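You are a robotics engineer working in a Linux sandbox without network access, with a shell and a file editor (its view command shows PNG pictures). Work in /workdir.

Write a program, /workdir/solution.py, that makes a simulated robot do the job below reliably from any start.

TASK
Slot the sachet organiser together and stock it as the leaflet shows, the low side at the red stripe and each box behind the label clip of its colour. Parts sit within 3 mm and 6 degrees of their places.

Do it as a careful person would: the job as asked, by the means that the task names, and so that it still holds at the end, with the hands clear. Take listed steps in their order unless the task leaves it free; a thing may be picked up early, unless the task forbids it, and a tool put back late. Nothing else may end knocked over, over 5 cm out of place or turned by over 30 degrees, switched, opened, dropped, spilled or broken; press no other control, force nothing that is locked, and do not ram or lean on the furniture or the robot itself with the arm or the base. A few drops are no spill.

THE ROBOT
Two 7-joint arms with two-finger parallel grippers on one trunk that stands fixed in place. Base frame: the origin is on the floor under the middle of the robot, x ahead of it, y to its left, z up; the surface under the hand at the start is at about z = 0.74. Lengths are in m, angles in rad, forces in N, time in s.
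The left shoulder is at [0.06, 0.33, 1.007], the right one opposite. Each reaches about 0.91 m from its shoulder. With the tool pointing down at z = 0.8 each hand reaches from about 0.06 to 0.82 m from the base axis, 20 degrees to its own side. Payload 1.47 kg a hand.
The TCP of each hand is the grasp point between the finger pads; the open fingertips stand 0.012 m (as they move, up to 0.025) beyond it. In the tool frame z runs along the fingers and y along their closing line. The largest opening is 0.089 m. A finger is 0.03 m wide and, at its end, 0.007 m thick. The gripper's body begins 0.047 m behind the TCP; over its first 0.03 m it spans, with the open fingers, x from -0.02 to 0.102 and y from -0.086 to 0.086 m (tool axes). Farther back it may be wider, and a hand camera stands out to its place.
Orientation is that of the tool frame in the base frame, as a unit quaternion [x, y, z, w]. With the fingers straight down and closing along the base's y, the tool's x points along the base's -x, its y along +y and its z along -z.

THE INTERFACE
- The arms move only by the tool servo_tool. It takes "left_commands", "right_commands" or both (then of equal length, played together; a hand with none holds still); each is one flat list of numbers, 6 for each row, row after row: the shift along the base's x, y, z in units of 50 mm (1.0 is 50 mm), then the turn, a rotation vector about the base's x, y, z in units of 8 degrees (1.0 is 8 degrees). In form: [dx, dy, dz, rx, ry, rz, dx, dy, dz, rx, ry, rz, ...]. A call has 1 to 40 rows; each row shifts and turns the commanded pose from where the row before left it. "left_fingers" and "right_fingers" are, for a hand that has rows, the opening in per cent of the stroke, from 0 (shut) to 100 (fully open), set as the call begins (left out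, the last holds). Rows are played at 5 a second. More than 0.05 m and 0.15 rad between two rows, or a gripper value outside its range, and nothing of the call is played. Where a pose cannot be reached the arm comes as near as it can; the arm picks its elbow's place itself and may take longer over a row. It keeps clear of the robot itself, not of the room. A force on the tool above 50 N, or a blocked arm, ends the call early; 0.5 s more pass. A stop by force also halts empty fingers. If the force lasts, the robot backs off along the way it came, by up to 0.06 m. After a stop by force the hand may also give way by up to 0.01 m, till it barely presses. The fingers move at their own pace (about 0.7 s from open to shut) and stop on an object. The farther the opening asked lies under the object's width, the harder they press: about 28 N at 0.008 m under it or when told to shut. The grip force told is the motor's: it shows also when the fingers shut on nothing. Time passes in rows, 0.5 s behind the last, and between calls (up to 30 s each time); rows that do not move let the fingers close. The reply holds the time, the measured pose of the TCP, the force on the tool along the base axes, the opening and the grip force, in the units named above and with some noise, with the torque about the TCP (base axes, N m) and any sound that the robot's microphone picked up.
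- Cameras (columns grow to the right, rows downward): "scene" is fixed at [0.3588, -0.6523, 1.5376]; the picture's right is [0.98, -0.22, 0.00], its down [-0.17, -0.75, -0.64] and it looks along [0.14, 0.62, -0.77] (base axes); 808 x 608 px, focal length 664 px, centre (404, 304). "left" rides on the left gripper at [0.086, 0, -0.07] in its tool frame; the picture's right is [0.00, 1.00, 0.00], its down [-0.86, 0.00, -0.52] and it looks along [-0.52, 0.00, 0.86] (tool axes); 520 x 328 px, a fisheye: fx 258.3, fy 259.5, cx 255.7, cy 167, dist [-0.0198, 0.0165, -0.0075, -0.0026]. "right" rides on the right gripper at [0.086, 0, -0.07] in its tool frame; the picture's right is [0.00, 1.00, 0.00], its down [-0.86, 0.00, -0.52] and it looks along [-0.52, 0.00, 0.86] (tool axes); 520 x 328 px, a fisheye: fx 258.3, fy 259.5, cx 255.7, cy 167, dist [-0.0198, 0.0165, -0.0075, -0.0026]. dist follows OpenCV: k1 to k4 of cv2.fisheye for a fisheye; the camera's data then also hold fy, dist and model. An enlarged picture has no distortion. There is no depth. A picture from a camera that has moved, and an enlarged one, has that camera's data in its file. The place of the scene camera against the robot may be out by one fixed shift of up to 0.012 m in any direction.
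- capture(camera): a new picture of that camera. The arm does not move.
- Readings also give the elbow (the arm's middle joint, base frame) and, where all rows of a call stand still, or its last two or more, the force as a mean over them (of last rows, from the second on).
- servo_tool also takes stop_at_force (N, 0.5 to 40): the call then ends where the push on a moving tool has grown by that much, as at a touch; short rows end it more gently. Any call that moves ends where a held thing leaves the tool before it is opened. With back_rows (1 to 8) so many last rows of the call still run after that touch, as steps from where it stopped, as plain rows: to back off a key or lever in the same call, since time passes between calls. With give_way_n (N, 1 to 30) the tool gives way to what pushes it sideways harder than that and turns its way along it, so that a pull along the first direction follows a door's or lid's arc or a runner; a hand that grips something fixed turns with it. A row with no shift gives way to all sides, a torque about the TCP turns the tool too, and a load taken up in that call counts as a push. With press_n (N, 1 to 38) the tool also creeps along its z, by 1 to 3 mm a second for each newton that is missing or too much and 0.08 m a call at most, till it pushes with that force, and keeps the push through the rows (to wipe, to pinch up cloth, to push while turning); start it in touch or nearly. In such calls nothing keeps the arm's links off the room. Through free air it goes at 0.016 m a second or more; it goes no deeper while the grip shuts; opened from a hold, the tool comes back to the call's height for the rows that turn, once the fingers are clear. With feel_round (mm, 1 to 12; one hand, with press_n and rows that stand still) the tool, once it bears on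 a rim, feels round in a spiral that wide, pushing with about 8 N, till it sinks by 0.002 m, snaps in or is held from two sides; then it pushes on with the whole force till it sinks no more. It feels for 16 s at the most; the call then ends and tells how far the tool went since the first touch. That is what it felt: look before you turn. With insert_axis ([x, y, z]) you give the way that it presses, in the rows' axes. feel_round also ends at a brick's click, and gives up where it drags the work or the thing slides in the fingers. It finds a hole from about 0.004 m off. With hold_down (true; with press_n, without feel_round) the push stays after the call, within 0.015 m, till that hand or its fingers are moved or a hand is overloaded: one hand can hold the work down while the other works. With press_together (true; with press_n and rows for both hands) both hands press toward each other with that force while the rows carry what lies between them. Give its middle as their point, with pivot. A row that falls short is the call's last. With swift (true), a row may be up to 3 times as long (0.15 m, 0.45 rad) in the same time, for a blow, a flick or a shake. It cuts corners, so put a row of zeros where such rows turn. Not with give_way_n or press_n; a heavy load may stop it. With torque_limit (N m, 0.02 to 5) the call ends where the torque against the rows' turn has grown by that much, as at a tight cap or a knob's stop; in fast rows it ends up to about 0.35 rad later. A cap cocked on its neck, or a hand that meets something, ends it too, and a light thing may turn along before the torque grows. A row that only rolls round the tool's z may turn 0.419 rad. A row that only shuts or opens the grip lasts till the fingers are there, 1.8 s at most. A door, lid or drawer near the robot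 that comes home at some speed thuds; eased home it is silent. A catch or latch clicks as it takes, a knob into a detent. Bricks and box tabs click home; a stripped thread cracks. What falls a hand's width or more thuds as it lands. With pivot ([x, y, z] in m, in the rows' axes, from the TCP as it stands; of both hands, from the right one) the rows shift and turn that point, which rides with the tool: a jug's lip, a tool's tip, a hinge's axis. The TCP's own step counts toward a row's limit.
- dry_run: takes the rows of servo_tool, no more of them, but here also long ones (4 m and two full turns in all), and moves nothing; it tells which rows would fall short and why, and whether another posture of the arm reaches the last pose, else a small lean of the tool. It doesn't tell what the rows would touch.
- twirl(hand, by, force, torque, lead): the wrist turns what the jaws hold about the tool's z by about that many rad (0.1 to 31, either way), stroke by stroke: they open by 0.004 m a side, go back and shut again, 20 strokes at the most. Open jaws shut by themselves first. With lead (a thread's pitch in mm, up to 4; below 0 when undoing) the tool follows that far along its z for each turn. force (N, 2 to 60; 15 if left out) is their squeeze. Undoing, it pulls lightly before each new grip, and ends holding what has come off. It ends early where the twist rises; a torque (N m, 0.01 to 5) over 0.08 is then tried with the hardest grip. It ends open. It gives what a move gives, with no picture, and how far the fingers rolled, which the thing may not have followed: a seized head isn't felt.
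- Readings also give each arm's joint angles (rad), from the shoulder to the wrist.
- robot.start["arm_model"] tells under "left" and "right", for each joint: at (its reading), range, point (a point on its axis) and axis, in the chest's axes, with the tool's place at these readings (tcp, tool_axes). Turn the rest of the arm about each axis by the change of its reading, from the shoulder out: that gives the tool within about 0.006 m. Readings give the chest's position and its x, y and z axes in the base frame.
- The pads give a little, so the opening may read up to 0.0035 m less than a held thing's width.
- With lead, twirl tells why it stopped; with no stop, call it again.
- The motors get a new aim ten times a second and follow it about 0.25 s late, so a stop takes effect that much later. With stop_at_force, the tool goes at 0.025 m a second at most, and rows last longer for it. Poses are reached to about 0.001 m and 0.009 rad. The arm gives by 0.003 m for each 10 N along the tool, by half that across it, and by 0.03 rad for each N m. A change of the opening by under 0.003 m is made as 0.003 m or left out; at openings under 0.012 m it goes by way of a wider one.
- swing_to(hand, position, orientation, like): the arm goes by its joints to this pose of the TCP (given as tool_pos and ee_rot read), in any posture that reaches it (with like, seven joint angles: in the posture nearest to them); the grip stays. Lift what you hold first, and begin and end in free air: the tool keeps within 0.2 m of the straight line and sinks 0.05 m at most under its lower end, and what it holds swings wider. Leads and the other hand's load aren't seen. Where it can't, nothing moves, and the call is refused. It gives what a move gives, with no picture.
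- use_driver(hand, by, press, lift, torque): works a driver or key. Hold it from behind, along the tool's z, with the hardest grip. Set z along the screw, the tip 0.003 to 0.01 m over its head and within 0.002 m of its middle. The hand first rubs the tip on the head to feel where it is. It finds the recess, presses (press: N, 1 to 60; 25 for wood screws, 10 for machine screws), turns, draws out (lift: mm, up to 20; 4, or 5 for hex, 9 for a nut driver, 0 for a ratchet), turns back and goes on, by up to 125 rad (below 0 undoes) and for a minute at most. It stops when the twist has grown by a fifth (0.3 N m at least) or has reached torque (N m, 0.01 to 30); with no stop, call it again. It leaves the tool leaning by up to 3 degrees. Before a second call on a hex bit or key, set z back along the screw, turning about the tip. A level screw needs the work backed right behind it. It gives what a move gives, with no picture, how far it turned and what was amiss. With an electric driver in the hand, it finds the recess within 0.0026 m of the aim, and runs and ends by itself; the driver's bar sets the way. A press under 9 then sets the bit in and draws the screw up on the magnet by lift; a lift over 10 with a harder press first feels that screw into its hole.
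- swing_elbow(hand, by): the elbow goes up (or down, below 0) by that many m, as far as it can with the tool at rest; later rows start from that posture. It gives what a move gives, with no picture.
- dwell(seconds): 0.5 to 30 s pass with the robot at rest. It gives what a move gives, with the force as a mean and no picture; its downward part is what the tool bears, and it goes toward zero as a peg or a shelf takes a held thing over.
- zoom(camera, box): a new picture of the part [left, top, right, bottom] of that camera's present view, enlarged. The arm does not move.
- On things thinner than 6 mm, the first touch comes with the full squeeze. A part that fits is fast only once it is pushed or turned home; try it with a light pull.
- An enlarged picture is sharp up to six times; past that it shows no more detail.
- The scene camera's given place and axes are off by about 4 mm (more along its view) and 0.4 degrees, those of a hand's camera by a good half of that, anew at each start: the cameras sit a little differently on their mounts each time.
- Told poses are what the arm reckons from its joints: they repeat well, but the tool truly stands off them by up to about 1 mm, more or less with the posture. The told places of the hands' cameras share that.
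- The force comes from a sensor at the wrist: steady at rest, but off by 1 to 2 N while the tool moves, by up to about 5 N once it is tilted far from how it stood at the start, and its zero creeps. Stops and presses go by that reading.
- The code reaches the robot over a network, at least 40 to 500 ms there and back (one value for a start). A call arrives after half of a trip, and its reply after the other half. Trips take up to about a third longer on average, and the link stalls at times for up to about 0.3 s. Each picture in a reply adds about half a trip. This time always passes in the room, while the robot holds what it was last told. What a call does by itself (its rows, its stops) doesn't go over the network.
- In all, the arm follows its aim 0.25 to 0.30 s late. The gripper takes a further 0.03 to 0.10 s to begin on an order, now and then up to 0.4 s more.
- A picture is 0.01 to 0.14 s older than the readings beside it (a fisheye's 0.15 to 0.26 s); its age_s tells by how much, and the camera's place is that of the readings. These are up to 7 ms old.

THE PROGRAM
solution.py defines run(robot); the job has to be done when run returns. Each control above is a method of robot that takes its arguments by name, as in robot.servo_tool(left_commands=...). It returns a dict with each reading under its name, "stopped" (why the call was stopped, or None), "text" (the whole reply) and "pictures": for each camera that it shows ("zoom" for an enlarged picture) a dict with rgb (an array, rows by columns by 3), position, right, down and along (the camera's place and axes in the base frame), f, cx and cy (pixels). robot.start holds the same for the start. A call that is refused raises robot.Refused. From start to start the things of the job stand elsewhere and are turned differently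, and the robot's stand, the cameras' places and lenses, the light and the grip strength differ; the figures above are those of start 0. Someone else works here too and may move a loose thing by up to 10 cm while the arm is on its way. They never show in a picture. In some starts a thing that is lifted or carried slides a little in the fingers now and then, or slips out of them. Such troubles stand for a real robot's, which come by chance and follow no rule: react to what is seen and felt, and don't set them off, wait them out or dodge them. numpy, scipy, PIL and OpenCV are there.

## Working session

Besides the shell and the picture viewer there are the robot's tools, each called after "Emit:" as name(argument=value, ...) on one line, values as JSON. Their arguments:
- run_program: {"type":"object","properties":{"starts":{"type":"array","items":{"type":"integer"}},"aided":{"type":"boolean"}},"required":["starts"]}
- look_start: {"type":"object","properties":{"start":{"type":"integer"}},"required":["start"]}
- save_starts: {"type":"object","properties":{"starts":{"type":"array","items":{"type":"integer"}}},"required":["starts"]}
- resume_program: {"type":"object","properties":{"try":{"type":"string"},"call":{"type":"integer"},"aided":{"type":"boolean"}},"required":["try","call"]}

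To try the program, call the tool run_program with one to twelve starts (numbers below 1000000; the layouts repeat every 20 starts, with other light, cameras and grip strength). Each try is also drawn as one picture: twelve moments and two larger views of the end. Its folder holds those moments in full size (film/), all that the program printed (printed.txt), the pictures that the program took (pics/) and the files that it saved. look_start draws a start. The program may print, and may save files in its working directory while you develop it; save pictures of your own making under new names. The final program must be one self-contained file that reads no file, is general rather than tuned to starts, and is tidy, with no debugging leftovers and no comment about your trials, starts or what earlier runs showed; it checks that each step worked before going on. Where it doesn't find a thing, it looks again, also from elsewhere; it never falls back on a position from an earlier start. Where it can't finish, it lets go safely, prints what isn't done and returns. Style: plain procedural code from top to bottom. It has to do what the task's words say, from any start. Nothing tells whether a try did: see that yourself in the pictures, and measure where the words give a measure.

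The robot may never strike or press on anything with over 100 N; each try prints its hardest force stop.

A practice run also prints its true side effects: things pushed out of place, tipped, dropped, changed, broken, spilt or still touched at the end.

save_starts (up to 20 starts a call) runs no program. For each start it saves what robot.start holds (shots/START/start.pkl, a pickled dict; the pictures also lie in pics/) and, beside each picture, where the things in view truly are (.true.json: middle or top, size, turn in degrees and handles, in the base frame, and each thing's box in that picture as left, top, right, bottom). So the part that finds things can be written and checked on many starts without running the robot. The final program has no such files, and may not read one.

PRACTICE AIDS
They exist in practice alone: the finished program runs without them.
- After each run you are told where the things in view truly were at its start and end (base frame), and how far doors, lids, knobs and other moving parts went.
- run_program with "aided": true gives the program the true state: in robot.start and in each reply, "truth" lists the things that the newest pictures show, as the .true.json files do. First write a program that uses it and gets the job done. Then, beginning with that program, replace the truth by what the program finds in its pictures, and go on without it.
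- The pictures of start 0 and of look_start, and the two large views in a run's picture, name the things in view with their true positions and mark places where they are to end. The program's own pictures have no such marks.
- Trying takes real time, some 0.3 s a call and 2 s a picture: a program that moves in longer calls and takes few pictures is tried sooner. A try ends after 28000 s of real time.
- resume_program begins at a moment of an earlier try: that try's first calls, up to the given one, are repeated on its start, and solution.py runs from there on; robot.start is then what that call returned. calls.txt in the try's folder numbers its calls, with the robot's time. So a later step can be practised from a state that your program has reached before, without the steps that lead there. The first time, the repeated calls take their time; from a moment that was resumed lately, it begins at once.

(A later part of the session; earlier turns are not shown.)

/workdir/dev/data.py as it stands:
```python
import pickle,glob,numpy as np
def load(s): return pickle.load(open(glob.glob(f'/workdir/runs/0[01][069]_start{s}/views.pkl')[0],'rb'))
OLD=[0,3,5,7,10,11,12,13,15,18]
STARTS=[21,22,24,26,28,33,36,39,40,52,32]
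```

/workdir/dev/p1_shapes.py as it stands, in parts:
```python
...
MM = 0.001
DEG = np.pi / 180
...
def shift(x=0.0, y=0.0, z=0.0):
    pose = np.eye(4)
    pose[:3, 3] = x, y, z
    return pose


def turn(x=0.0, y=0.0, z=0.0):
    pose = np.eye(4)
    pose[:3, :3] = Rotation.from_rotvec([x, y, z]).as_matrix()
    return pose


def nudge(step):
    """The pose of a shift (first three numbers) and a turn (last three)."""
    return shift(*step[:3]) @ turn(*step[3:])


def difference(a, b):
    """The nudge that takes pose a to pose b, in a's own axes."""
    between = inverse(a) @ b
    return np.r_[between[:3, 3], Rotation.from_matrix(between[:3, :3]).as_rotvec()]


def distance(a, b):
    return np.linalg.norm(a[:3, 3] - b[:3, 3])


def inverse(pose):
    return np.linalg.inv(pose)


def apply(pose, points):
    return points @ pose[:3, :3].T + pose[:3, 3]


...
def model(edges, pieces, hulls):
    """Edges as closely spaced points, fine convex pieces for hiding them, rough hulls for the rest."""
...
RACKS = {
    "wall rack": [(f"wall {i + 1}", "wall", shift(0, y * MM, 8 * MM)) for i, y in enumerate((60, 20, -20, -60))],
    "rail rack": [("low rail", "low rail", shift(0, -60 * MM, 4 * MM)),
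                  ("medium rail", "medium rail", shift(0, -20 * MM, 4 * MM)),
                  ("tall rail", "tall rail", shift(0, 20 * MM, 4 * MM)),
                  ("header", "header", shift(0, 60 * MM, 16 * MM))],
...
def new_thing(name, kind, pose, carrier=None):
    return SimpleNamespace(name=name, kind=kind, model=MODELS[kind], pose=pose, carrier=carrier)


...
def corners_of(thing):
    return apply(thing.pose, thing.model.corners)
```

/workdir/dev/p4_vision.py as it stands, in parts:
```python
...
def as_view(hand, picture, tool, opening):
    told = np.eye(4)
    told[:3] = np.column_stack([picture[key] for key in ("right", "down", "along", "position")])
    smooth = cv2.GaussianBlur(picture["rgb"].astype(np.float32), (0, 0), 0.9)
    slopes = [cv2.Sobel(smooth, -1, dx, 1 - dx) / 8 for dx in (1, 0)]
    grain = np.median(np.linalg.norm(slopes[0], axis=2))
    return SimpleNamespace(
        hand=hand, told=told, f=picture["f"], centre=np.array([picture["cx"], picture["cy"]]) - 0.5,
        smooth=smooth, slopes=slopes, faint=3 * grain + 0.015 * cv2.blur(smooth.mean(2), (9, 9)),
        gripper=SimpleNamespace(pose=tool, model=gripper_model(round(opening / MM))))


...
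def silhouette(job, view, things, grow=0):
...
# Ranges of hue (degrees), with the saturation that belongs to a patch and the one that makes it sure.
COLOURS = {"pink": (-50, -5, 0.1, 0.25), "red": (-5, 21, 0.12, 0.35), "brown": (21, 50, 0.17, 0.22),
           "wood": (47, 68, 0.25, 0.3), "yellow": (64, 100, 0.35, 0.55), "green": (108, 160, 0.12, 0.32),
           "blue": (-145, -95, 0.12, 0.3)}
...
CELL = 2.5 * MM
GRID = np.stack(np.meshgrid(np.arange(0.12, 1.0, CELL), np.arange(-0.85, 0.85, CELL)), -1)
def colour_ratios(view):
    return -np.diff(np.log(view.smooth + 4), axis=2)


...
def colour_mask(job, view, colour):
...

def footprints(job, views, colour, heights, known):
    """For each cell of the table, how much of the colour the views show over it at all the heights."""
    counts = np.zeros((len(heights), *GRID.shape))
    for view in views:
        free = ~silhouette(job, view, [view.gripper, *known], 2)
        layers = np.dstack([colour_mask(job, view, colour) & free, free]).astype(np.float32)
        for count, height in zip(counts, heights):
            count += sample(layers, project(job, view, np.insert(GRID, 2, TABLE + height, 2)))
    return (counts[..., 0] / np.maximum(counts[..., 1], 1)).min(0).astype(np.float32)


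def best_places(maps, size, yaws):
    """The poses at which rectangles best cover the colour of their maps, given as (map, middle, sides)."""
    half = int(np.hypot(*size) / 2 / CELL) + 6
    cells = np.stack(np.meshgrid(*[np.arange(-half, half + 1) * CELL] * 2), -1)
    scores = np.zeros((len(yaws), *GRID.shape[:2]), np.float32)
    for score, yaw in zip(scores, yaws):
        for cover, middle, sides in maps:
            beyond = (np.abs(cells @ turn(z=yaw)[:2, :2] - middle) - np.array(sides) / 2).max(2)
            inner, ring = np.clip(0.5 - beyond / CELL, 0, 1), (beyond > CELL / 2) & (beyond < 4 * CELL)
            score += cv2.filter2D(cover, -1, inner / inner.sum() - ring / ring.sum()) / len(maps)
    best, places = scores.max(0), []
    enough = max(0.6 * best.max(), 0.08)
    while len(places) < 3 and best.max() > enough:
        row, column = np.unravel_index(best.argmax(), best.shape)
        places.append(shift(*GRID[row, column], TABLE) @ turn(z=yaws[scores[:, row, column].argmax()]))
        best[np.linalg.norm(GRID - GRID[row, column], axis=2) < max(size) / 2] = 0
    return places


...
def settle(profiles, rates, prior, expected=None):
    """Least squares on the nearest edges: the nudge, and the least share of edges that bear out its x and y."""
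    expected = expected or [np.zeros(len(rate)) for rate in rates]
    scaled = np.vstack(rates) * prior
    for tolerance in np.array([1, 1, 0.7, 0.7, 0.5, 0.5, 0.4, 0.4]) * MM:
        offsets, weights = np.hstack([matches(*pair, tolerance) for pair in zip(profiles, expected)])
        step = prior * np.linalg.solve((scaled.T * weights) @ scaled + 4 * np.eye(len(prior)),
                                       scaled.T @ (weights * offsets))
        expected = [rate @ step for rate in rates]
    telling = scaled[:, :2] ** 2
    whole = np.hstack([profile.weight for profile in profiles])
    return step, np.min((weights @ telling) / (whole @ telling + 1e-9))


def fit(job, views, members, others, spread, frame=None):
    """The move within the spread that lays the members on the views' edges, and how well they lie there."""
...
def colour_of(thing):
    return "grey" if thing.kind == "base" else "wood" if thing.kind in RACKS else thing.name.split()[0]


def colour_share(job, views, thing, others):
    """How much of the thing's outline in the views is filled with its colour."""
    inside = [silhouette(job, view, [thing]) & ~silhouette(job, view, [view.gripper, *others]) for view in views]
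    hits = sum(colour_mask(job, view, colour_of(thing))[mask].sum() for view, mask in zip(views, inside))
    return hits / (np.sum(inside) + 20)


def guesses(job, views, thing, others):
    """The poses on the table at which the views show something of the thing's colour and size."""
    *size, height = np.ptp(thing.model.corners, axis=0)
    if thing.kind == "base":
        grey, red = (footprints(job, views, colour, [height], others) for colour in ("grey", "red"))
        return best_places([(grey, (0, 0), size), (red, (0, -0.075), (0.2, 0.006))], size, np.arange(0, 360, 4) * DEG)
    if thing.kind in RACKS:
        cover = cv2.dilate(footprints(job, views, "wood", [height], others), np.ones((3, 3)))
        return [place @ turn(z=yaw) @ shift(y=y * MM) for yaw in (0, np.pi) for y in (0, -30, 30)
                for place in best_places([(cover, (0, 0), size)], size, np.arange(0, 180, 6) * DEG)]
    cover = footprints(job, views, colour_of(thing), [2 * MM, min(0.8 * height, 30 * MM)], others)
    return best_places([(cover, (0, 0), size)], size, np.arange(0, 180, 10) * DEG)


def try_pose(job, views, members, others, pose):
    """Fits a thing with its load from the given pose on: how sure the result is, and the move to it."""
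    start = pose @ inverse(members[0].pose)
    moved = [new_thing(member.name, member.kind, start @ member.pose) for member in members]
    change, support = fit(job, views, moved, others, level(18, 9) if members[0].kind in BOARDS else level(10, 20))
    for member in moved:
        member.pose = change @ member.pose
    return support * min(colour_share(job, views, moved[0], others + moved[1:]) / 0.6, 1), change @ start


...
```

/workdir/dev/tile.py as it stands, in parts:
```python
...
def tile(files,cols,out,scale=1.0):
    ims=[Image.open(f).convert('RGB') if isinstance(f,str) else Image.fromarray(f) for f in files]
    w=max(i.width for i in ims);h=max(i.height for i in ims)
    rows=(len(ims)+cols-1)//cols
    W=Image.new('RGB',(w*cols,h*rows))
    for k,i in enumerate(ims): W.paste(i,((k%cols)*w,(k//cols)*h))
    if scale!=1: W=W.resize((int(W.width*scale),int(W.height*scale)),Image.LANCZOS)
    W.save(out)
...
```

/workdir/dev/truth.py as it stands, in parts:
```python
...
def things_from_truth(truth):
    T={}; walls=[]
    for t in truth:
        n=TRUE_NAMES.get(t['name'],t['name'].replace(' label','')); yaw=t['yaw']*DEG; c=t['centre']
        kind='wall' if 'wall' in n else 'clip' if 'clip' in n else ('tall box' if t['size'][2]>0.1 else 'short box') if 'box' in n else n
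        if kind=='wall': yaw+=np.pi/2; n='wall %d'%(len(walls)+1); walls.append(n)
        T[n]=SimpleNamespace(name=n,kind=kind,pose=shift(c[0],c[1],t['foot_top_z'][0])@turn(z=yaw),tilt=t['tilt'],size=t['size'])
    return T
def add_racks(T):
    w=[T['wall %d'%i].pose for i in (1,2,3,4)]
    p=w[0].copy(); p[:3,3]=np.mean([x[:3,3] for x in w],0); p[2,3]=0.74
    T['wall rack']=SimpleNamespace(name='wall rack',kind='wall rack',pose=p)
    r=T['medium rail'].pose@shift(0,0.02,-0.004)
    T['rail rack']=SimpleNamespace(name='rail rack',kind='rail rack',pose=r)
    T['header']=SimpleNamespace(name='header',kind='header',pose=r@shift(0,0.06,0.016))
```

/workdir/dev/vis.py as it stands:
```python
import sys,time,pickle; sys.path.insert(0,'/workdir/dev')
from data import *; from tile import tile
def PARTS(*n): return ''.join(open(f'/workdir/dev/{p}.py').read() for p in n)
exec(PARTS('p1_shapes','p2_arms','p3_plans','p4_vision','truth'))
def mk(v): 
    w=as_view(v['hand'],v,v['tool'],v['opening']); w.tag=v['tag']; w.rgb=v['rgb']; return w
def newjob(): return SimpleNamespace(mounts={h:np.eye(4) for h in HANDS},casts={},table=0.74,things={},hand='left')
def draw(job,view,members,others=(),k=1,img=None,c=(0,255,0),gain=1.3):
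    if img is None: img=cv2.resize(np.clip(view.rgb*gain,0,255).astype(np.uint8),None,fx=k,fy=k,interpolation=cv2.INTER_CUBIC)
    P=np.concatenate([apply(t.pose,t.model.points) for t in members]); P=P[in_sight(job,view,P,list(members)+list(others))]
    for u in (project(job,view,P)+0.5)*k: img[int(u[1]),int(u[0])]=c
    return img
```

View /workdir/pics/t.png

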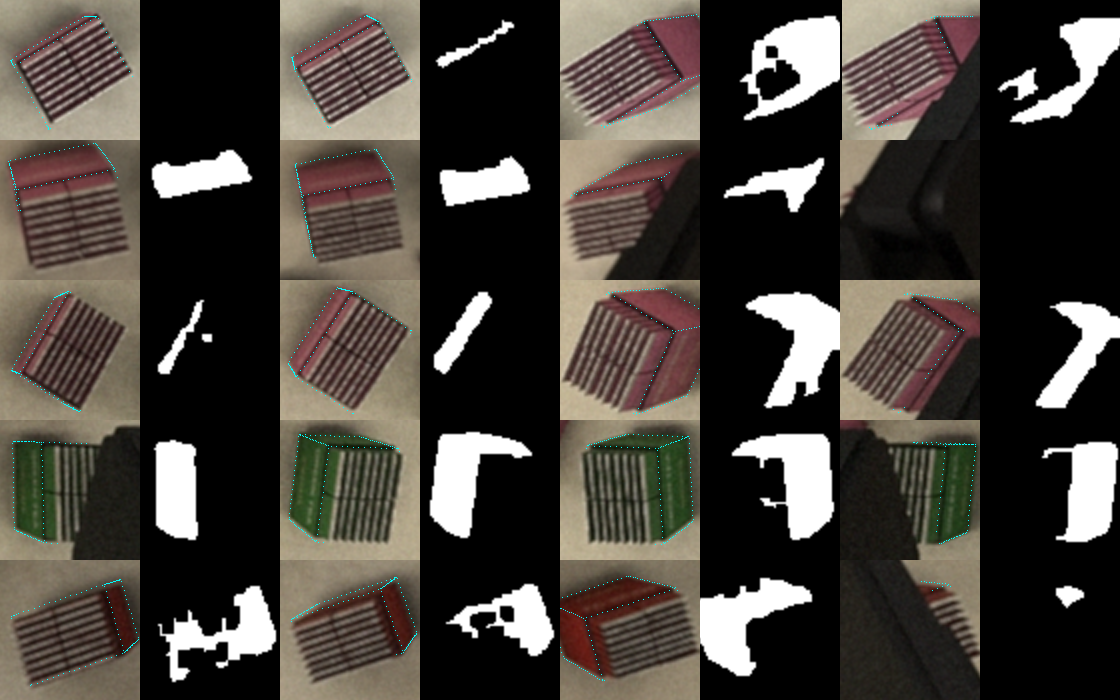

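```bash
cd /workdir; python3 - <<'E'
p='dev/p4_vision.py'; s=open(p).read()
s=s.replace('''    grain = np.median(np.linalg.norm(slopes[0], axis=2))
''','''    grain = np.median(np.linalg.norm(slopes[0], axis=2))
    faint = 3 * grain + 0.015 * cv2.blur(smooth.mean(2), (9, 9))
    steep = np.linalg.norm(slopes, axis=(0, 3)) > faint
''').replace('''smooth=smooth, slopes=slopes, faint=3 * grain + 0.015 * cv2.blur(smooth.mean(2), (9, 9)),
''','''smooth=smooth, slopes=slopes, faint=faint, striped=cv2.blur(np.float32(steep), (11, 11)) > 0.6, masks={},
''')
s=s.replace('''def footprints(''','''def evidence(job, view, colour, known):
    """The pixels that show the colour, and all that could: neither hidden nor on striped sachets."""
    if colour not in view.masks:
        view.masks[colour] = colour_mask(job, view, colour)
    free = ~silhouette(job, view, [view.gripper, *known], 1)
    return np.dstack([free & view.masks[colour], free & (view.masks[colour] | ~view.striped)])


def footprints(''')
s=s.replace('''        free = ~silhouette(job, view, [view.gripper, *known], 2)
        layers = np.dstack([colour_mask(job, view, colour) & free, free]).astype(np.float32)
''','''        layers = np.float32(evidence(job, view, colour, known))
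''')
old=s[s.index('    inside = [silhouette(job'):s.index('def guesses(')]
s=s.replace(old,'''    hits, pixels = sum(evidence(job, view, colour_of(thing), others)[silhouette(job, view, [thing])].sum(0)
                       for view in views)
    return hits / (pixels + 20)


''')
s=s.replace('''for yaw in (0, np.pi) for y in (0, -30, 30)
''','''for yaw in np.arange(4) * np.pi / 2 for y in (0, -30, 30)
''').replace('''    cover = footprints(job, views, colour_of(thing), [2 * MM, min(0.8 * height, 30 * MM)], others)
    return best_places([(cover, (0, 0), size)], size, np.arange(0, 180, 10) * DEG)
''','''    cover = footprints(job, views, colour_of(thing), [2 * MM, 0.8 * height], others)
    return [place @ turn(z=yaw * DEG) for yaw in ((0,) if thing.kind == "clip" else (0, 45, 90, 135))
            for place in best_places([(cover, (0, 0), size)], size, np.arange(0, 180, 10) * DEG)]
''')
open(p,'w').write(s)
E
(OMP_NUM_THREADS=1 python3 dev/t_find.py 21 22 24 26 28 32 > /tmp/o1 2>&1 &  OMP_NUM_THREADS=1 python3 dev/t_find.py 33 36 39 40 52 > /tmp/o2 2>&1; wait); cat /tmp/o1 /tmp/o2
```

```text
21 B68/0 ra38/26 wa54/43 br61/44 bl57/36 ye61/29 gr53/31 re62/34 pi61/39 br56/0 bl89/23 ye53/0 gr60/33 re60/33 pi55/0 54s
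22 B76/0 ra45/31 wa49/43 br55/35 bl58/31 ye60/50 gr53/28 re71/32 pi66/26 br63/0 bl74/22 ye62/0 gr61/22 re57/41 pi55/0 56s
24 B50/0 ra!!10/10(8344,84) wa40/31 br55/42 bl58/24 ye64/30 gr51/24 re62/35 pi59/23 br43/0 bl48/0 ye42/0 gr51/36 re54/0 pi51/0 55s
26 B65/0 ra32/32(41,180) wa45/37 br56/40 bl66/45 ye53/32 gr70/39 re71/32 pi69/32 br50/0 bl54/0 ye54/0 gr47/40 re55/43 pi51/0 59s
28 B59/0 ra49/31 wa51/43 br59/36 bl68/24 ye60/36 gr54/34 re58/26 pi60/31 br57/0 bl54/0 ye61/0 gr62/0 re56/24 pi53/0 56s
32 B64/0 ra36/19 wa54/41 br47/41 bl60/37 ye60/26 gr!!5/4(8560,2) re61/48 pi47/25 br56/0 bl63/0 ye55/0 gr57/13 re57/29 pi40/0 51s
33 B67/0 ra37/26 wa55/45 br52/35 bl50/40 ye61/49 gr!!26/20(8689,84) re71/43 pi49/21 br64/0 bl59/0 ye73/0 gr72/27 re60/26 pi59/0 57s
36 B44/0 ra34/29 wa39/30 br57/25(6,-0) bl56/49 ye50/29 gr62/36 re59/50(737,11) pi!!3/2(8583,60) br46/11 bl50/0 ye45/0 gr39/0(1,-9) re51/14 pi56/0 55s
39 B59/0 ra37/23 wa50/41 br67/52 bl57/32 ye74/33 gr45/29(6,-1) re61/61 pi61/44 br62/0 bl62/0 ye55/0 gr59/0 re68/41 pi48/0 55s
40 B71/0 ra!!14/11(8320,80) wa56/42 br47/36 bl60/36 ye62/41 gr58/30 re63/34 pi58/35 br53/0 bl63/0 ye54/0 gr50/35 re60/34 pi62/0 58s
52 B57/0 ra41/20 wa48/39 br42/39 bl66/30 ye58/35 gr56/33 re56/54(656,71) pi!!2/2(8536,32) br48/33 bl48/0 ye41/0 gr53/0 re53/37 pi48/0 60s
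```

```bash
cd /workdir; cat > /tmp/b.py <<'E'
exec(open('/workdir/dev/vis.py').read())
from PIL import Image
rows=[]
for arg in sys.argv[1:]:
    s,name=arg.split(':'); s=int(s)
    d=load(s); T=things_from_truth(d['start']['truth']); add_racks(T); job=newjob(); L,job.mounts,job.casts=pickle.load(open(f'/tmp/lay{s}.pkl','rb'))
    V=[mk(v) for v in d['views'] if v['tag']=='survey']; t=new_thing(name,T[name].kind,T[name].pose)
    oth=[new_thing('base','base',L['base'][1])]
    *size,h=np.ptp(t.model.corners,axis=0)
    c=footprints(job,V,colour_of(t),[h] if name in RACKS else [2*MM,0.8*h],oth)
    im=np.dstack([np.uint8(c*255)]*3)
    def px(p): return ((p[:,:2]-GRID[0,0])/CELL).round().astype(np.int32)
    cv2.polylines(im,[cv2.convexHull(px(corners_of(t)))],True,(0,255,0))
    for g in guesses(job,V,t,oth)[:3]: cv2.polylines(im,[cv2.convexHull(px(apply(g,t.model.corners)))],True,(255,0,0))
    rows.append(im[100:-100,40:-40])
Image.fromarray(np.hstack(rows)).save('/workdir/pics/t.png')
E
python3 /tmp/b.py "24:rail rack" "40:rail rack" "36:pink box" "32:green box"
```

```text
(no output)
```

View /workdir/pics/t.png

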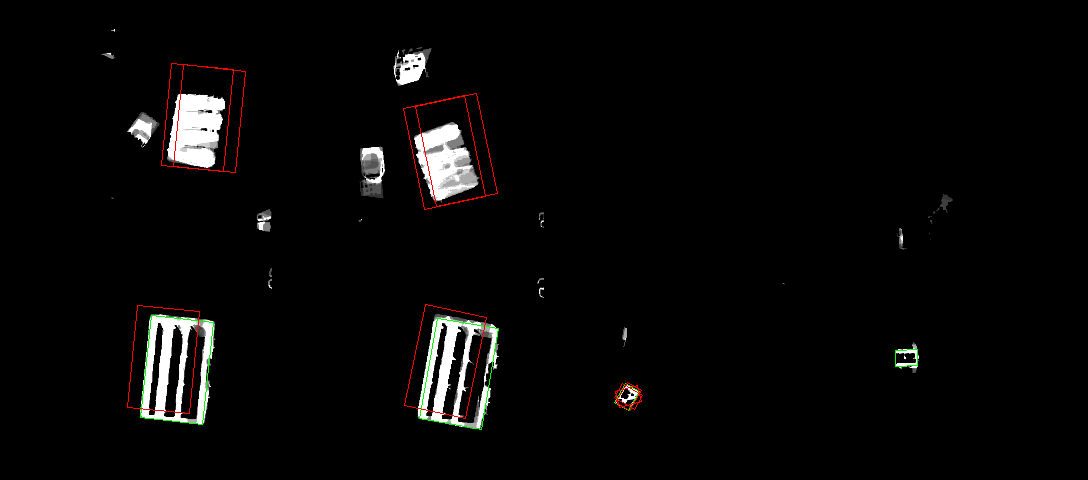

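```bash
cd /workdir; cat > /tmp/c.py <<'E'
exec(open('/workdir/dev/vis.py').read())
import matplotlib; matplotlib.use('Agg'); import matplotlib.pyplot as plt
fig,ax=plt.subplots(1,2,figsize=(12,6))
for s in STARTS:
    d=load(s); T=things_from_truth(d['start']['truth']); add_racks(T); job=newjob(); L,job.mounts,job.casts=pickle.load(open(f'/tmp/lay{s}.pkl','rb'))
    V=[mk(v) for v in d['views'] if v['tag']=='survey']
    th={n:new_thing(n,k,T[n].pose if n in T else p) for n,(k,p,c) in L.items()}
    for n,t in th.items():
        if not('box' in n or 'clip' in n): continue
        for v in V:
            m=silhouette(job,v,[t])&~silhouette(job,v,[v.gripper]+[o for o in th.values() if o is not t],2)
            if 'box' in n:
                top=SimpleNamespace(pose=t.pose,model=SimpleNamespace(corners=t.model.corners[8:])); m&=~silhouette(job,v,[top],1)
            m=cv2.erode(np.uint8(m),np.ones((5,5)))>0
            if m.sum()<30: continue
            r=np.median((colour_ratios(v)-job.casts[v.hand])[m],0)
            ax[int('clip' in n)].plot(r[0],r[1],'o' if v.hand=='left' else 'x',ms=3,color={'pink':'magenta','yellow':'gold'}.get(colour_of(t),colour_of(t)))
for a in ax:
    for c,(lo,hi,_,_) in COLOURS.items():
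        for h in (lo,hi): a.plot([0,1.5*np.cos(h*DEG)],[0,1.5*np.sin(h*DEG)],'k',lw=0.3)
    a.set_aspect('equal')
plt.tight_layout(); plt.savefig('/workdir/pics/t.png',dpi=80)
E
python3 /tmp/c.py
```

```text
Traceback (most recent call last):
  File "/tmp/c.py", line 2, in <module>
    import matplotlib; matplotlib.use('Agg'); import matplotlib.pyplot as plt
    ^^^^^^^^^^^^^^^^^
ModuleNotFoundError: No module named 'matplotlib'
```

View /workdir/pics/t.png

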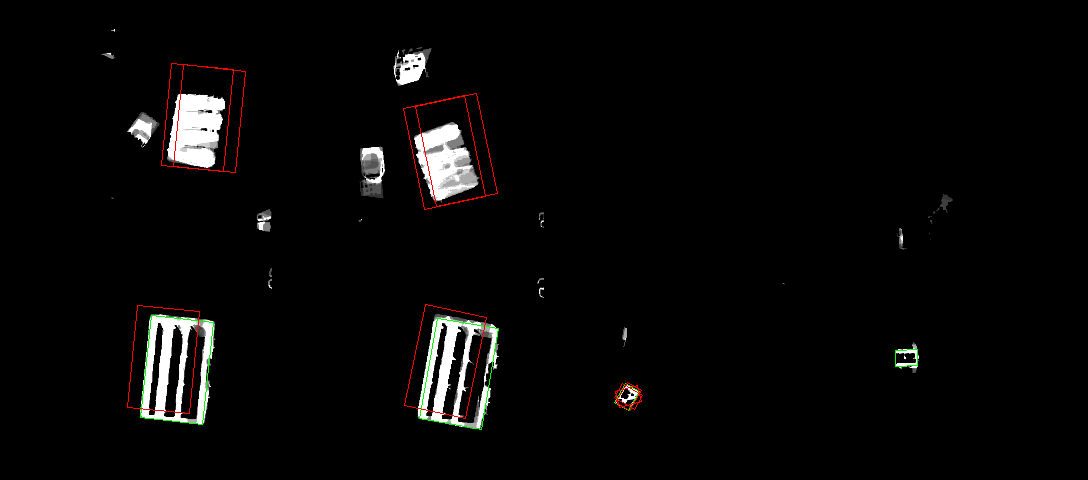

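```bash
cd /workdir; cat > /tmp/c.py <<'E'
exec(open('/workdir/dev/vis.py').read())
im=np.full((520,1040,3),255,np.uint8)
def P(k,a,b): return (int(k*520+200+a*200),int(330-b*200))
BG=dict(pink=(255,0,255),red=(0,0,255),brown=(20,70,130),yellow=(0,200,220),green=(0,160,0),blue=(255,0,0))
for s in STARTS:
    d=load(s); T=things_from_truth(d['start']['truth']); add_racks(T); job=newjob(); L,job.mounts,job.casts=pickle.load(open(f'/tmp/lay{s}.pkl','rb'))
    V=[mk(v) for v in d['views'] if v['tag']=='survey']
    th={n:new_thing(n,k,T[n].pose if n in T else p) for n,(k,p,c) in L.items()}
    for n,t in th.items():
        if not('box' in n or 'clip' in n): continue
        for v in V:
            m=silhouette(job,v,[t])&~silhouette(job,v,[v.gripper]+[o for o in th.values() if o is not t],2)
            if 'box' in n:
                top=SimpleNamespace(pose=t.pose,model=SimpleNamespace(corners=t.model.corners[8:])); m&=~silhouette(job,v,[top],1)
            m=cv2.erode(np.uint8(m),np.ones((5,5)))>0
            if m.sum()<30: continue
            r=np.median((colour_ratios(v)-job.casts[v.hand])[m],0)
            cv2.circle(im,P(int('clip' in n),*r),2,BG[colour_of(t)],-1)
for k in (0,1):
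    for c,(lo,hi,_,_) in COLOURS.items():
        for h in (lo,hi): cv2.line(im,P(k,0,0),P(k,1.5*np.cos(h*DEG),1.5*np.sin(h*DEG)),(150,150,150))
cv2.imwrite('/workdir/pics/t.png',im)
E
python3 /tmp/c.py
```

```text
(no output)
```

View /workdir/pics/t.png

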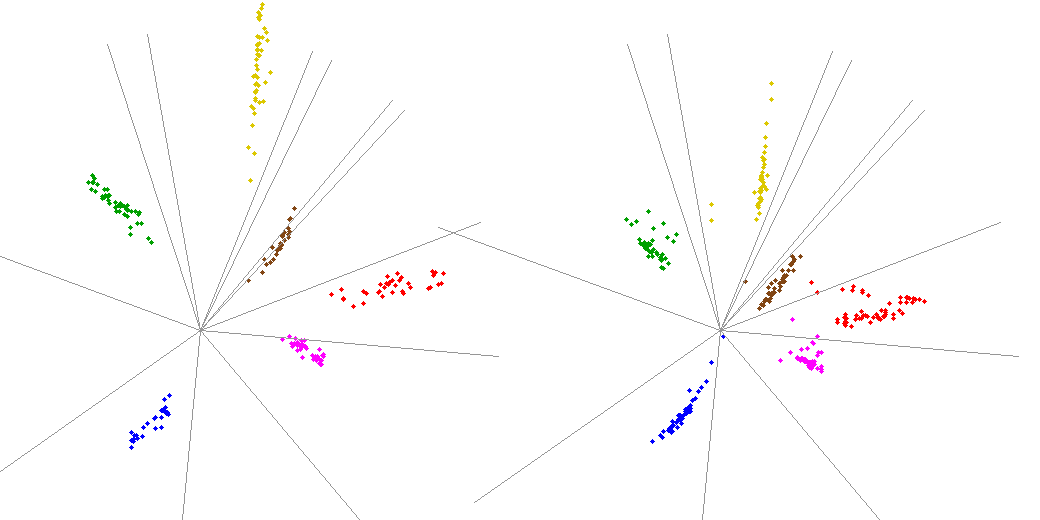

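```bash
cd /workdir; python3 - <<'E'
p='dev/p4_vision.py'; s=open(p).read()
s=s.replace('"pink": (-50, -5, 0.1, 0.25), "red": (-5, 21, 0.12, 0.35), "brown": (21, 50, 0.17, 0.22)','"pink": (-50, 1, 0.1, 0.25), "red": (1, 24, 0.22, 0.42), "brown": (24, 57, 0.17, 0.22)')
s=s.replace('''    scores = np.zeros((len(yaws), *GRID.shape[:2]), np.float32)
    for score, yaw in zip(scores, yaws):
        for cover, middle, sides in maps:
            beyond = (np.abs(cells @ turn(z=yaw)[:2, :2] - middle) - np.array(sides) / 2).max(2)
            inner, ring = np.clip(0.5 - beyond / CELL, 0, 1), (beyond > CELL / 2) & (beyond < 4 * CELL)
''','''    scores = np.zeros((len(yaws), *GRID.shape[:2]), np.float32)
    for cover, middle, sides in maps:
        solid = cv2.morphologyEx(cover, cv2.MORPH_CLOSE, np.ones((int(min(*sides, 0.04) / CELL) | 1,) * 2))
        for score, yaw in zip(scores, yaws):
            beyond = (np.abs(cells @ turn(z=yaw)[:2, :2] - middle) - np.array(sides) / 2).max(2)
            inner, ring = np.clip(0.5 - beyond / CELL, 0, 1), (beyond > CELL) & (beyond < 6 * CELL)
''').replace('cv2.filter2D(cover, -1,','cv2.filter2D(solid, -1,').replace('/ 2 / CELL) + 6','/ 2 / CELL) + 9')
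s=s.replace('''        cover = cv2.dilate(footprints(job, views, "wood", [height], others), np.ones((3, 3)))
''','''        cover = footprints(job, views, "wood", [height], others)
''').replace('/ 0.6, 1), change @ start','/ 0.7, 1), change @ start')
open(p,'w').write(s)
E
(OMP_NUM_THREADS=1 python3 dev/t_find.py 21 22 24 26 28 32 > /tmp/o1 2>&1 &  OMP_NUM_THREADS=1 python3 dev/t_find.py 33 36 39 40 52 > /tmp/o2 2>&1; wait); cat /tmp/o1 /tmp/o2
```

```text
21 B68/0 ra38/26 wa54/43 br61/31 bl57/36 ye60/30 gr53/31 re62/34 pi64/39 br56/0 bl89/34 ye53/0 gr60/34 re60/30 pi55/40 44s
22 B76/0 ra45/31 wa49/43 br55/35 bl59/31 ye60/50 gr53/28 re71/32 pi66/26 br63/0 bl74/22 ye62/0 gr61/22 re57/8 pi55/39 43s
24 B50/0 ra45/29 wa40/31 br55/42 bl58/24 ye64/30 gr51/21 re62/35 pi58/26 br43/0 bl48/0 ye42/0 gr51/31 re54/0 pi51/0 42s
26 B65/0 ra54/34 wa45/37 br56/40 bl66/44 ye54/32 gr70/31 re71/32 pi69/32 br49/0 bl54/18 ye54/0 gr47/29 re55/33 pi51/37 44s
28 B59/0 ra49/31 wa51/43 br59/36 bl68/27 ye61/30 gr54/34 re45/27(5,10) pi60/31 br57/32 bl54/17 ye61/0 gr62/39 re56/13 pi53/0 51s
32 B64/0 ra36/23 wa54/41 br47/33 bl60/37 ye61/26 gr53/26 re62/39 pi52/33 br56/0 bl63/0 ye55/0 gr57/4 re57/27 pi40/0 48s
33 B67/0 ra37/26 wa55/40 br51/35 bl50/40 ye61/49 gr39/26(7,-1) re71/41 pi50/30 br65/7 bl59/14 ye73/18 gr72/24 re60/27 pi59/22 40s
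36 B44/0 ra44/28 wa39/29 br57/25(6,-0) bl56/49 ye50/28 gr62/34 re50/20 pi56/27 br45/43 bl50/0 ye45/0 gr39/0(1,-9) re51/5 pi56/11 56s
39 B59/0 ra37/23 wa50/41 br67/52 bl57/32 ye74/25 gr54/38 re61/29 pi57/44 br62/0 bl62/15 ye55/22 gr59/0 re68/42 pi48/33 45s
40 B71/0 ra51/30 wa56/43 br46/36 bl60/36 ye62/41 gr59/31 re63/34 pi62/34 br53/0 bl63/13 ye53/0 gr50/30 re60/29 pi62/0 54s
52 B57/0 ra41/25 wa48/38 br42/38 bl66/31 ye58/35 gr56/33 re54/34 pi58/31 br48/0 bl48/10 ye41/0 gr53/0 re53/29 pi48/0 52s
```

```bash
cd /workdir; cat > /tmp/d.py <<'E'
exec(open('/workdir/dev/vis.py').read())
from PIL import Image
vs=pickle.load(open('/workdir/runs/008_start9/views.pkl','rb')); print([v['tag'] for v in vs][:8], vs[1]['rgb'].shape, vs[1]['f'], vs[2]['f'])
want=['held wall 3','put wall 3','held tall rail','put tall rail','held low rail','held red clip','put red clip','held header','put header','held brown box','put brown box','put red box']
ims=[[v['rgb'] for v in vs if v['tag']==w][0] for w in want]
tile(ims,4,'/workdir/pics/t.png',0.55)
E
python3 /tmp/d.py; df -h /workdir | tail -1
```

```text
['pick wall 1', 'held wall 1', 'put wall 1', 'done wall 1', 'pick wall 2', 'held wall 2', 'put wall 2', 'done wall 2'] (520, 520, 3) 385.0 428.6
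/dev/vda        252G  2.1G   80G   3% /
```

View /workdir/pics/t.png

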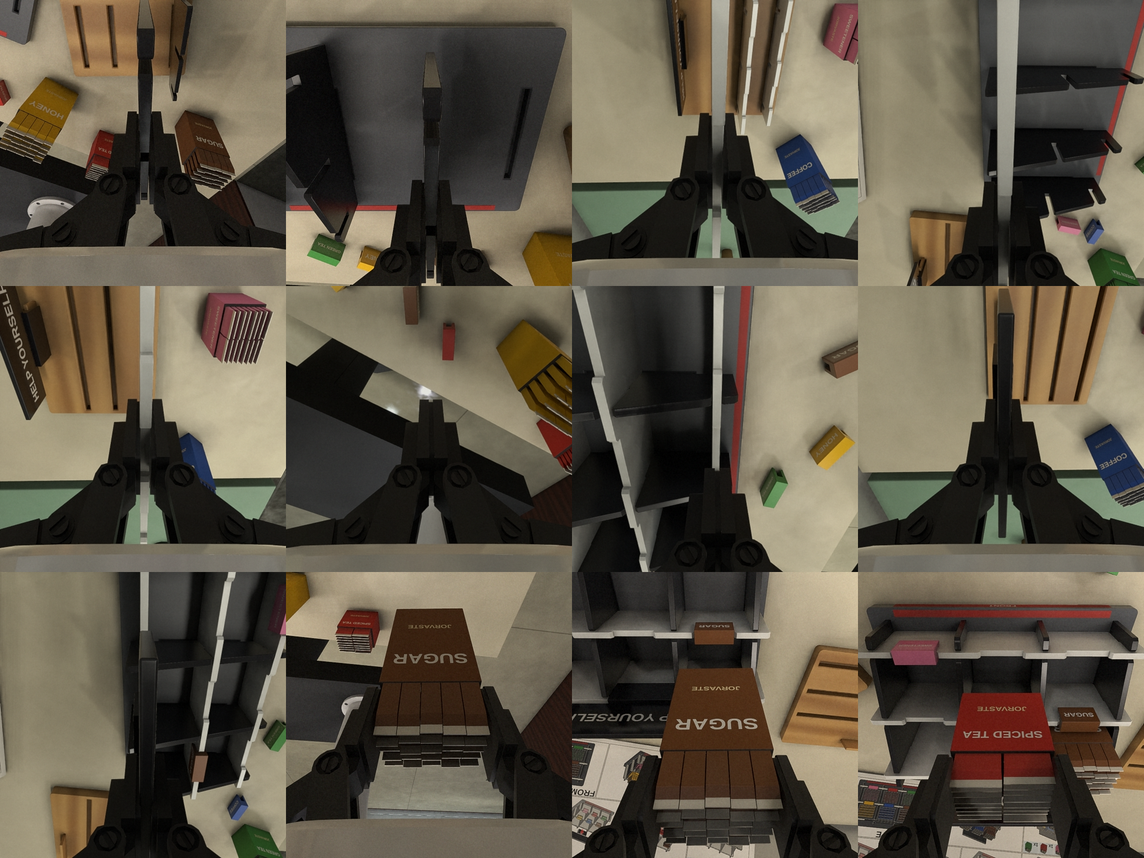

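```bash
cd /workdir; grep -A7 -E "== (green|red|pink|brown) clip" runs/008_start9/log.txt | cut -c1-170; grep -E "lifted|swung" runs/008_start9/log.txt | cut -c1-120 | head -14
```

```text
== green clip right cost 1.1 grip [-0. -0. 33.] w 0.012 gaps [0.0081 0.0055] t 236.7
 grip True 0.012 21.4 [-0.2  0.3  0.3] [0. 0. 0.] yaw 0 tilt 0
 lifted None 0.012 [ 0.1  0.5 -0.4] [-0.2  0.1 -0.1] yaw -0 tilt 0
 swung stopped (right hand): the held thing left the tool; the commanded pose is now the measured one 0.0 [   2.3  -16.  -143.8] yaw 2 tilt 0
 hover [ -5.4 -57.  -89.1] yaw -16 tilt 0 base [-0. -0.  0.] yaw 0 tilt 0
   None
  14:14.5[0, 0, 0] 9:9.0[0, 0, 0] 4:7.9[0, -1, 5] 2:7.6[-2, -2, 8] 0:4.5[-1, -2, 8] -2:4.5[-3, -4, 11] -4:4.5[-4, -5, 15]STOP
 in [ -7.5 -58.4 -46. ] yaw -16 tilt 0
--
== red clip left cost 1.0 grip [ 0.  0. 33.] w 0.012 gaps [0.0081 0.0055] t 270.9
 grip False 0.0 17.5 [ 1.   0.3 14.4] [0. 0. 0.] yaw 0 tilt 0
 lifted None 0.0 [-0.2 -0.1 -0.3] [   1.2  -21.2 -120.3] yaw 0 tilt 0
 swung None 0.0 [  99.9 -117.5 -143. ] yaw 115 tilt 0
 hover [  99.5 -118.3  -89.2] yaw 115 tilt 0 base [-0. -0.  0.] yaw 0 tilt 0
   stopped in row 1 (left hand): the force on the tool changed by as much as was asked; the commanded pose now lies on the row's line, as far along as the tool got
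  14:14.3[0, -1, 0] 9:8.8[0, -1, 0] 4:4.2[0, 0, 1] 2:4.2[0, 0, 4] 0:4.1[-2, 2, 7] -2:4.0[-3, 2, 11] -4:4.3[0, -1, 2]STOP
 in [  99.2 -118.3  -46. ] yaw 115 tilt 0
--
== pink clip right cost 1.0 grip [ 0.  0. 33.] w 0.012 gaps [0.0081 0.0055] t 304.8
 grip True 0.012 21.4 [ 0.1  0.1 -0.1] [0. 0. 0.] yaw 0 tilt 0
 lifted None 0.012 [-0.2  0.5 -0.3] [-0.2 -0.4  0.1] yaw 0 tilt 0
 swung None 0.012 [-0.3  0.3  0.1] yaw -0 tilt 0
 hover [-0.4  0.1  0.4] yaw -0 tilt 0 base [-0. -0.  0.] yaw 0 tilt 0
  14:13.8[0, 0, 0] 9:9.3[0, 0, 0] 4:3.9[0, 0, 0] 2:1.8[0, 0, 0] 0:-0.0[0, 0, 1] -2:-0.0[-1, 0, 4] -4:-0.1[-2, 0, 8] -7:-0.2[-4, -2, 14]
 in [-0.4  1.3  0. ] yaw 0 tilt 0
 done [-0.5  0.3  0. ] yaw 0 tilt 0 base [-0. -0.  0.] yaw 0 tilt 0
== brown clip left cost 1.0 grip [ 0.  0. 33.] w 0.012 gaps [0.0081 0.0055] t 343.5
 grip True 0.012 20.5 [-0.1  0.2 -0.2] [0. 0. 0.] yaw 0 tilt 0
 lifted None 0.012 [ 0.2 -0.1 -0.5] [ 0.3  0.1 -0.4] yaw -0 tilt 0
 swung None 0.012 [-0.   0.3 -0.1] yaw 0 tilt 0
 hover [ 0.4  0.5 -0.3] yaw 0 tilt 0 base [-0. -0.  0.] yaw 0 tilt 0
  14:13.8[0, 0, 0] 9:8.8[0, 0, 0] 4:4.3[0, 0, 0] 2:2.1[0, 0, 0] 0:0.2[0, 0, 0] -2:0.1[0, 1, 3] -4:0.1[-1, 2, 6] -7:-0.0[-2, 2, 11]
 in [0.8 1.3 0. ] yaw 0 tilt 0
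 done [0.8 1.3 0. ] yaw 0 tilt 0 base [-0. -0.  0.] yaw 0 tilt 0
 lifted None 0.0048 [-0.1  0.3 -0.6] [-0.1 -0.6 -0.3] yaw 0 tilt 0
 swung None 0.0048 [-0.5  0.1 -0.2] yaw 0 tilt 0
 lifted None 0.0048 [-0.2  0.1 -0.3] [ 0.1  0.2 -1.2] yaw -0 tilt 0
 swung None 0.0048 [-0.5  0.5 -0.8] yaw 0 tilt 0
 lifted None 0.0048 [-0.4  0.7 -0.9] [-0.7 -0.  -7.9] yaw 0 tilt 2
 swung None 0.0048 [-0.6 -0.2 -7.4] yaw -0 tilt 2
 lifted None 0.0048 [-0.1  0.4 -0.4] [ 0.5 -0.1  0. ] yaw -0 tilt 0
 swung None 0.0048 [-0.3 -0.2 -0.3] yaw -0 tilt 0
 lifted None 0.0048 [ 0.1  0.2 -1.9] [ 0.1  0.8 -0.1] yaw -0 tilt 0
 swung None 0.0048 [0.2 0.2 0.1] yaw -0 tilt 0
 lifted None 0.0048 [-0.1  0.  -1.4] [-0.5  0.2 -0.1] yaw -0 tilt 0
 swung None 0.0048 [0.6 0.4 0. ] yaw -0 tilt 0
 lifted None 0.0048 [-0.4  0.1 -1. ] [ 0.4  0.1 -0.4] yaw -0 tilt 0
 swung None 0.0048 [-0.5  0.2 -0.9] yaw 0 tilt 0
```

```bash
cd /workdir; python3 - <<'E'
p='dev/p4_vision.py'; s=open(p).read()
s=s.replace('''the nudge, and the least share of edges that bear out its x and y."""''','''the nudge, and the share of edges that bear out its worst shift."""''')
s=s.replace('''    telling = scaled[:, :2] ** 2
''','''    telling = scaled[:, :3][:, prior[:3] >= prior[:3].max()] ** 2
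''')
open(p,'w').write(s)
E
cat > /tmp/d.py <<'E'
exec(open('/workdir/dev/vis.py').read())
vs=pickle.load(open('/workdir/runs/008_start9/views.pkl','rb')); job=newjob(); ims=[]
last={}
for v in vs:
    tag,name=v['tag'].split(' ',1)
    if tag=='pick': last=v; continue
    if tag=='done': continue
    T=things_from_truth(v['truth']); w=mk(v)
    kind=v['things'][name][0]
    if name not in T: continue
    tp=T[name].pose
    if distance(tp,v['tool'])>0.15: continue
    rel=inverse(v['tool'])@tp
    part=new_thing(name,kind,tp@nudge([0.003,0,0.007,0,3*DEG,0])); t0=time.time()
    ax=np.abs(rel[1,:2]).argmax()
    spread=np.array([10*MM,10*MM,15*MM,8*DEG,8*DEG,1*DEG]); spread[ax]=1*MM; spread[3+1-ax]=1*DEG
    if ax==0: part.pose=tp@nudge([0,0.003,0.007,3*DEG,0,0])
    c,sup=fit(job,[w],[part],[],spread); part.pose=c@part.pose; d=difference(tp,part.pose)
    print(v['tag'].ljust(18),(d[:3]/MM).round(1),(d[3:]/DEG).round(1),'sup %.2f'%sup,'tilt',T[name].tilt,'%.1fs'%(time.time()-t0))
    if v['tag'] in ('put wall 3','put tall rail','put low rail','put pink clip','put brown box','put red box'): ims.append(draw(job,w,[part],gain=1.8))
tile(ims,3,'/workdir/pics/t.png',0.75)
E
python3 /tmp/d.py
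```

```text
held wall 1        [-4.2 -0.5  0.1] [0.4 5.8 0.2] sup 0.42 tilt 0 0.1s
put wall 1         [-0.8 -0.9  1.6] [ 0.3  4.5 -0. ] sup 0.27 tilt 0 0.1s
held wall 2        [-3.8 -0.2 -0.2] [1.3 5.6 0.7] sup 0.32 tilt 0 0.1s
put wall 2         [-1.5 -0.7 -5.8] [0.4 2.2 0.3] sup 0.19 tilt 0 0.1s
held wall 3        [-2.4  0.2  3.2] [1.1 6.5 0.6] sup 0.32 tilt 2 0.1s
put wall 3         [-9.1 -0.5  7.8] [ 1.  10.8  0.2] sup 0.49 tilt 2 0.1s
held wall 4        [-1.2 -1.2 -2.5] [-0.  -0.1  0.1] sup 0.67 tilt 0 0.1s
put wall 4         [11.3  0.1 -3.9] [ 0.6 -2.2  0.1] sup 0.34 tilt 0 0.1s
held tall rail     [-0.9 -0.3 -0.9] [ 0.4  0.1 -0.3] sup 0.73 tilt 0 0.3s
put tall rail      [-0.2  0.   0.2] [ 0.4  0.  -0.2] sup 0.88 tilt 0 0.2s
held medium rail   [-1.3 -0.5 -0.9] [ 0.3  1.1 -0.2] sup 0.90 tilt 0 0.2s
put medium rail    [-0.6 -0.4  0.4] [ 0.7  0.5 -0.2] sup 0.90 tilt 0 0.2s
held low rail      [-2.6 -0.2 -0.1] [ 0.4  2.  -0.4] sup 0.82 tilt 0 0.1s
put low rail       [-0.2 -0.2  2.9] [ 0.   2.5 -0.6] sup 0.72 tilt 0 0.1s
held green clip    [ 8.3 -0.  16.5] [-0.   5.1  0. ] sup 0.72 tilt 0 0.0s
put green clip     [ 2.7  1.4 -4.4] [-0.2 -0.5  0.5] sup 0.90 tilt 0 0.0s
held pink clip     [ 6.9 -0.8 -8.2] [ 0.1 13.  -0.1] sup 0.43 tilt 0 0.0s
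put pink clip      [ 0.2 -0.4 -0.6] [ 0.1  0.8 -0.1] sup 0.75 tilt 0 0.0s
held brown clip    [ 0.1 -0.4  1.4] [ 0.2  0.4 -0.2] sup 0.75 tilt 0 0.0s
put brown clip     [ 1.1 -1.   1.3] [ 0.1 -0.7 -0.5] sup 0.32 tilt 0 0.0s
held brown box     [ 1.2 -5.1 -7.8] [-1.4  0.1  0.3] sup 0.78 tilt 0 0.1s
put brown box      [ 0.6 -5.5 -7.6] [-1.2  0.1  0.4] sup 0.75 tilt 0 0.1s
held red box       [ 1.1 -3.7 -5.1] [-1.2  0.5 -0.3] sup 0.93 tilt 0 0.1s
put red box        [ 0.2 -5.9 -5.8] [-2.3  0.6 -0.3] sup 0.97 tilt 0 0.1s
held green box     [0.4 3.  7.1] [ 9.2  1.6 -0.1] sup 0.91 tilt 0 0.1s
put green box      [ 0.5 -2.2 -8.1] [-0.8  0.2 -0.3] sup 0.91 tilt 0 0.1s
held pink box      [ 1.7 -2.1 -3.5] [-0.6  0.1 -0.3] sup 0.90 tilt 0 0.1s
put pink box       [ 0.8 -2.7 -4.8] [-0.5  0.2 -0.2] sup 0.88 tilt 0 0.1s
```

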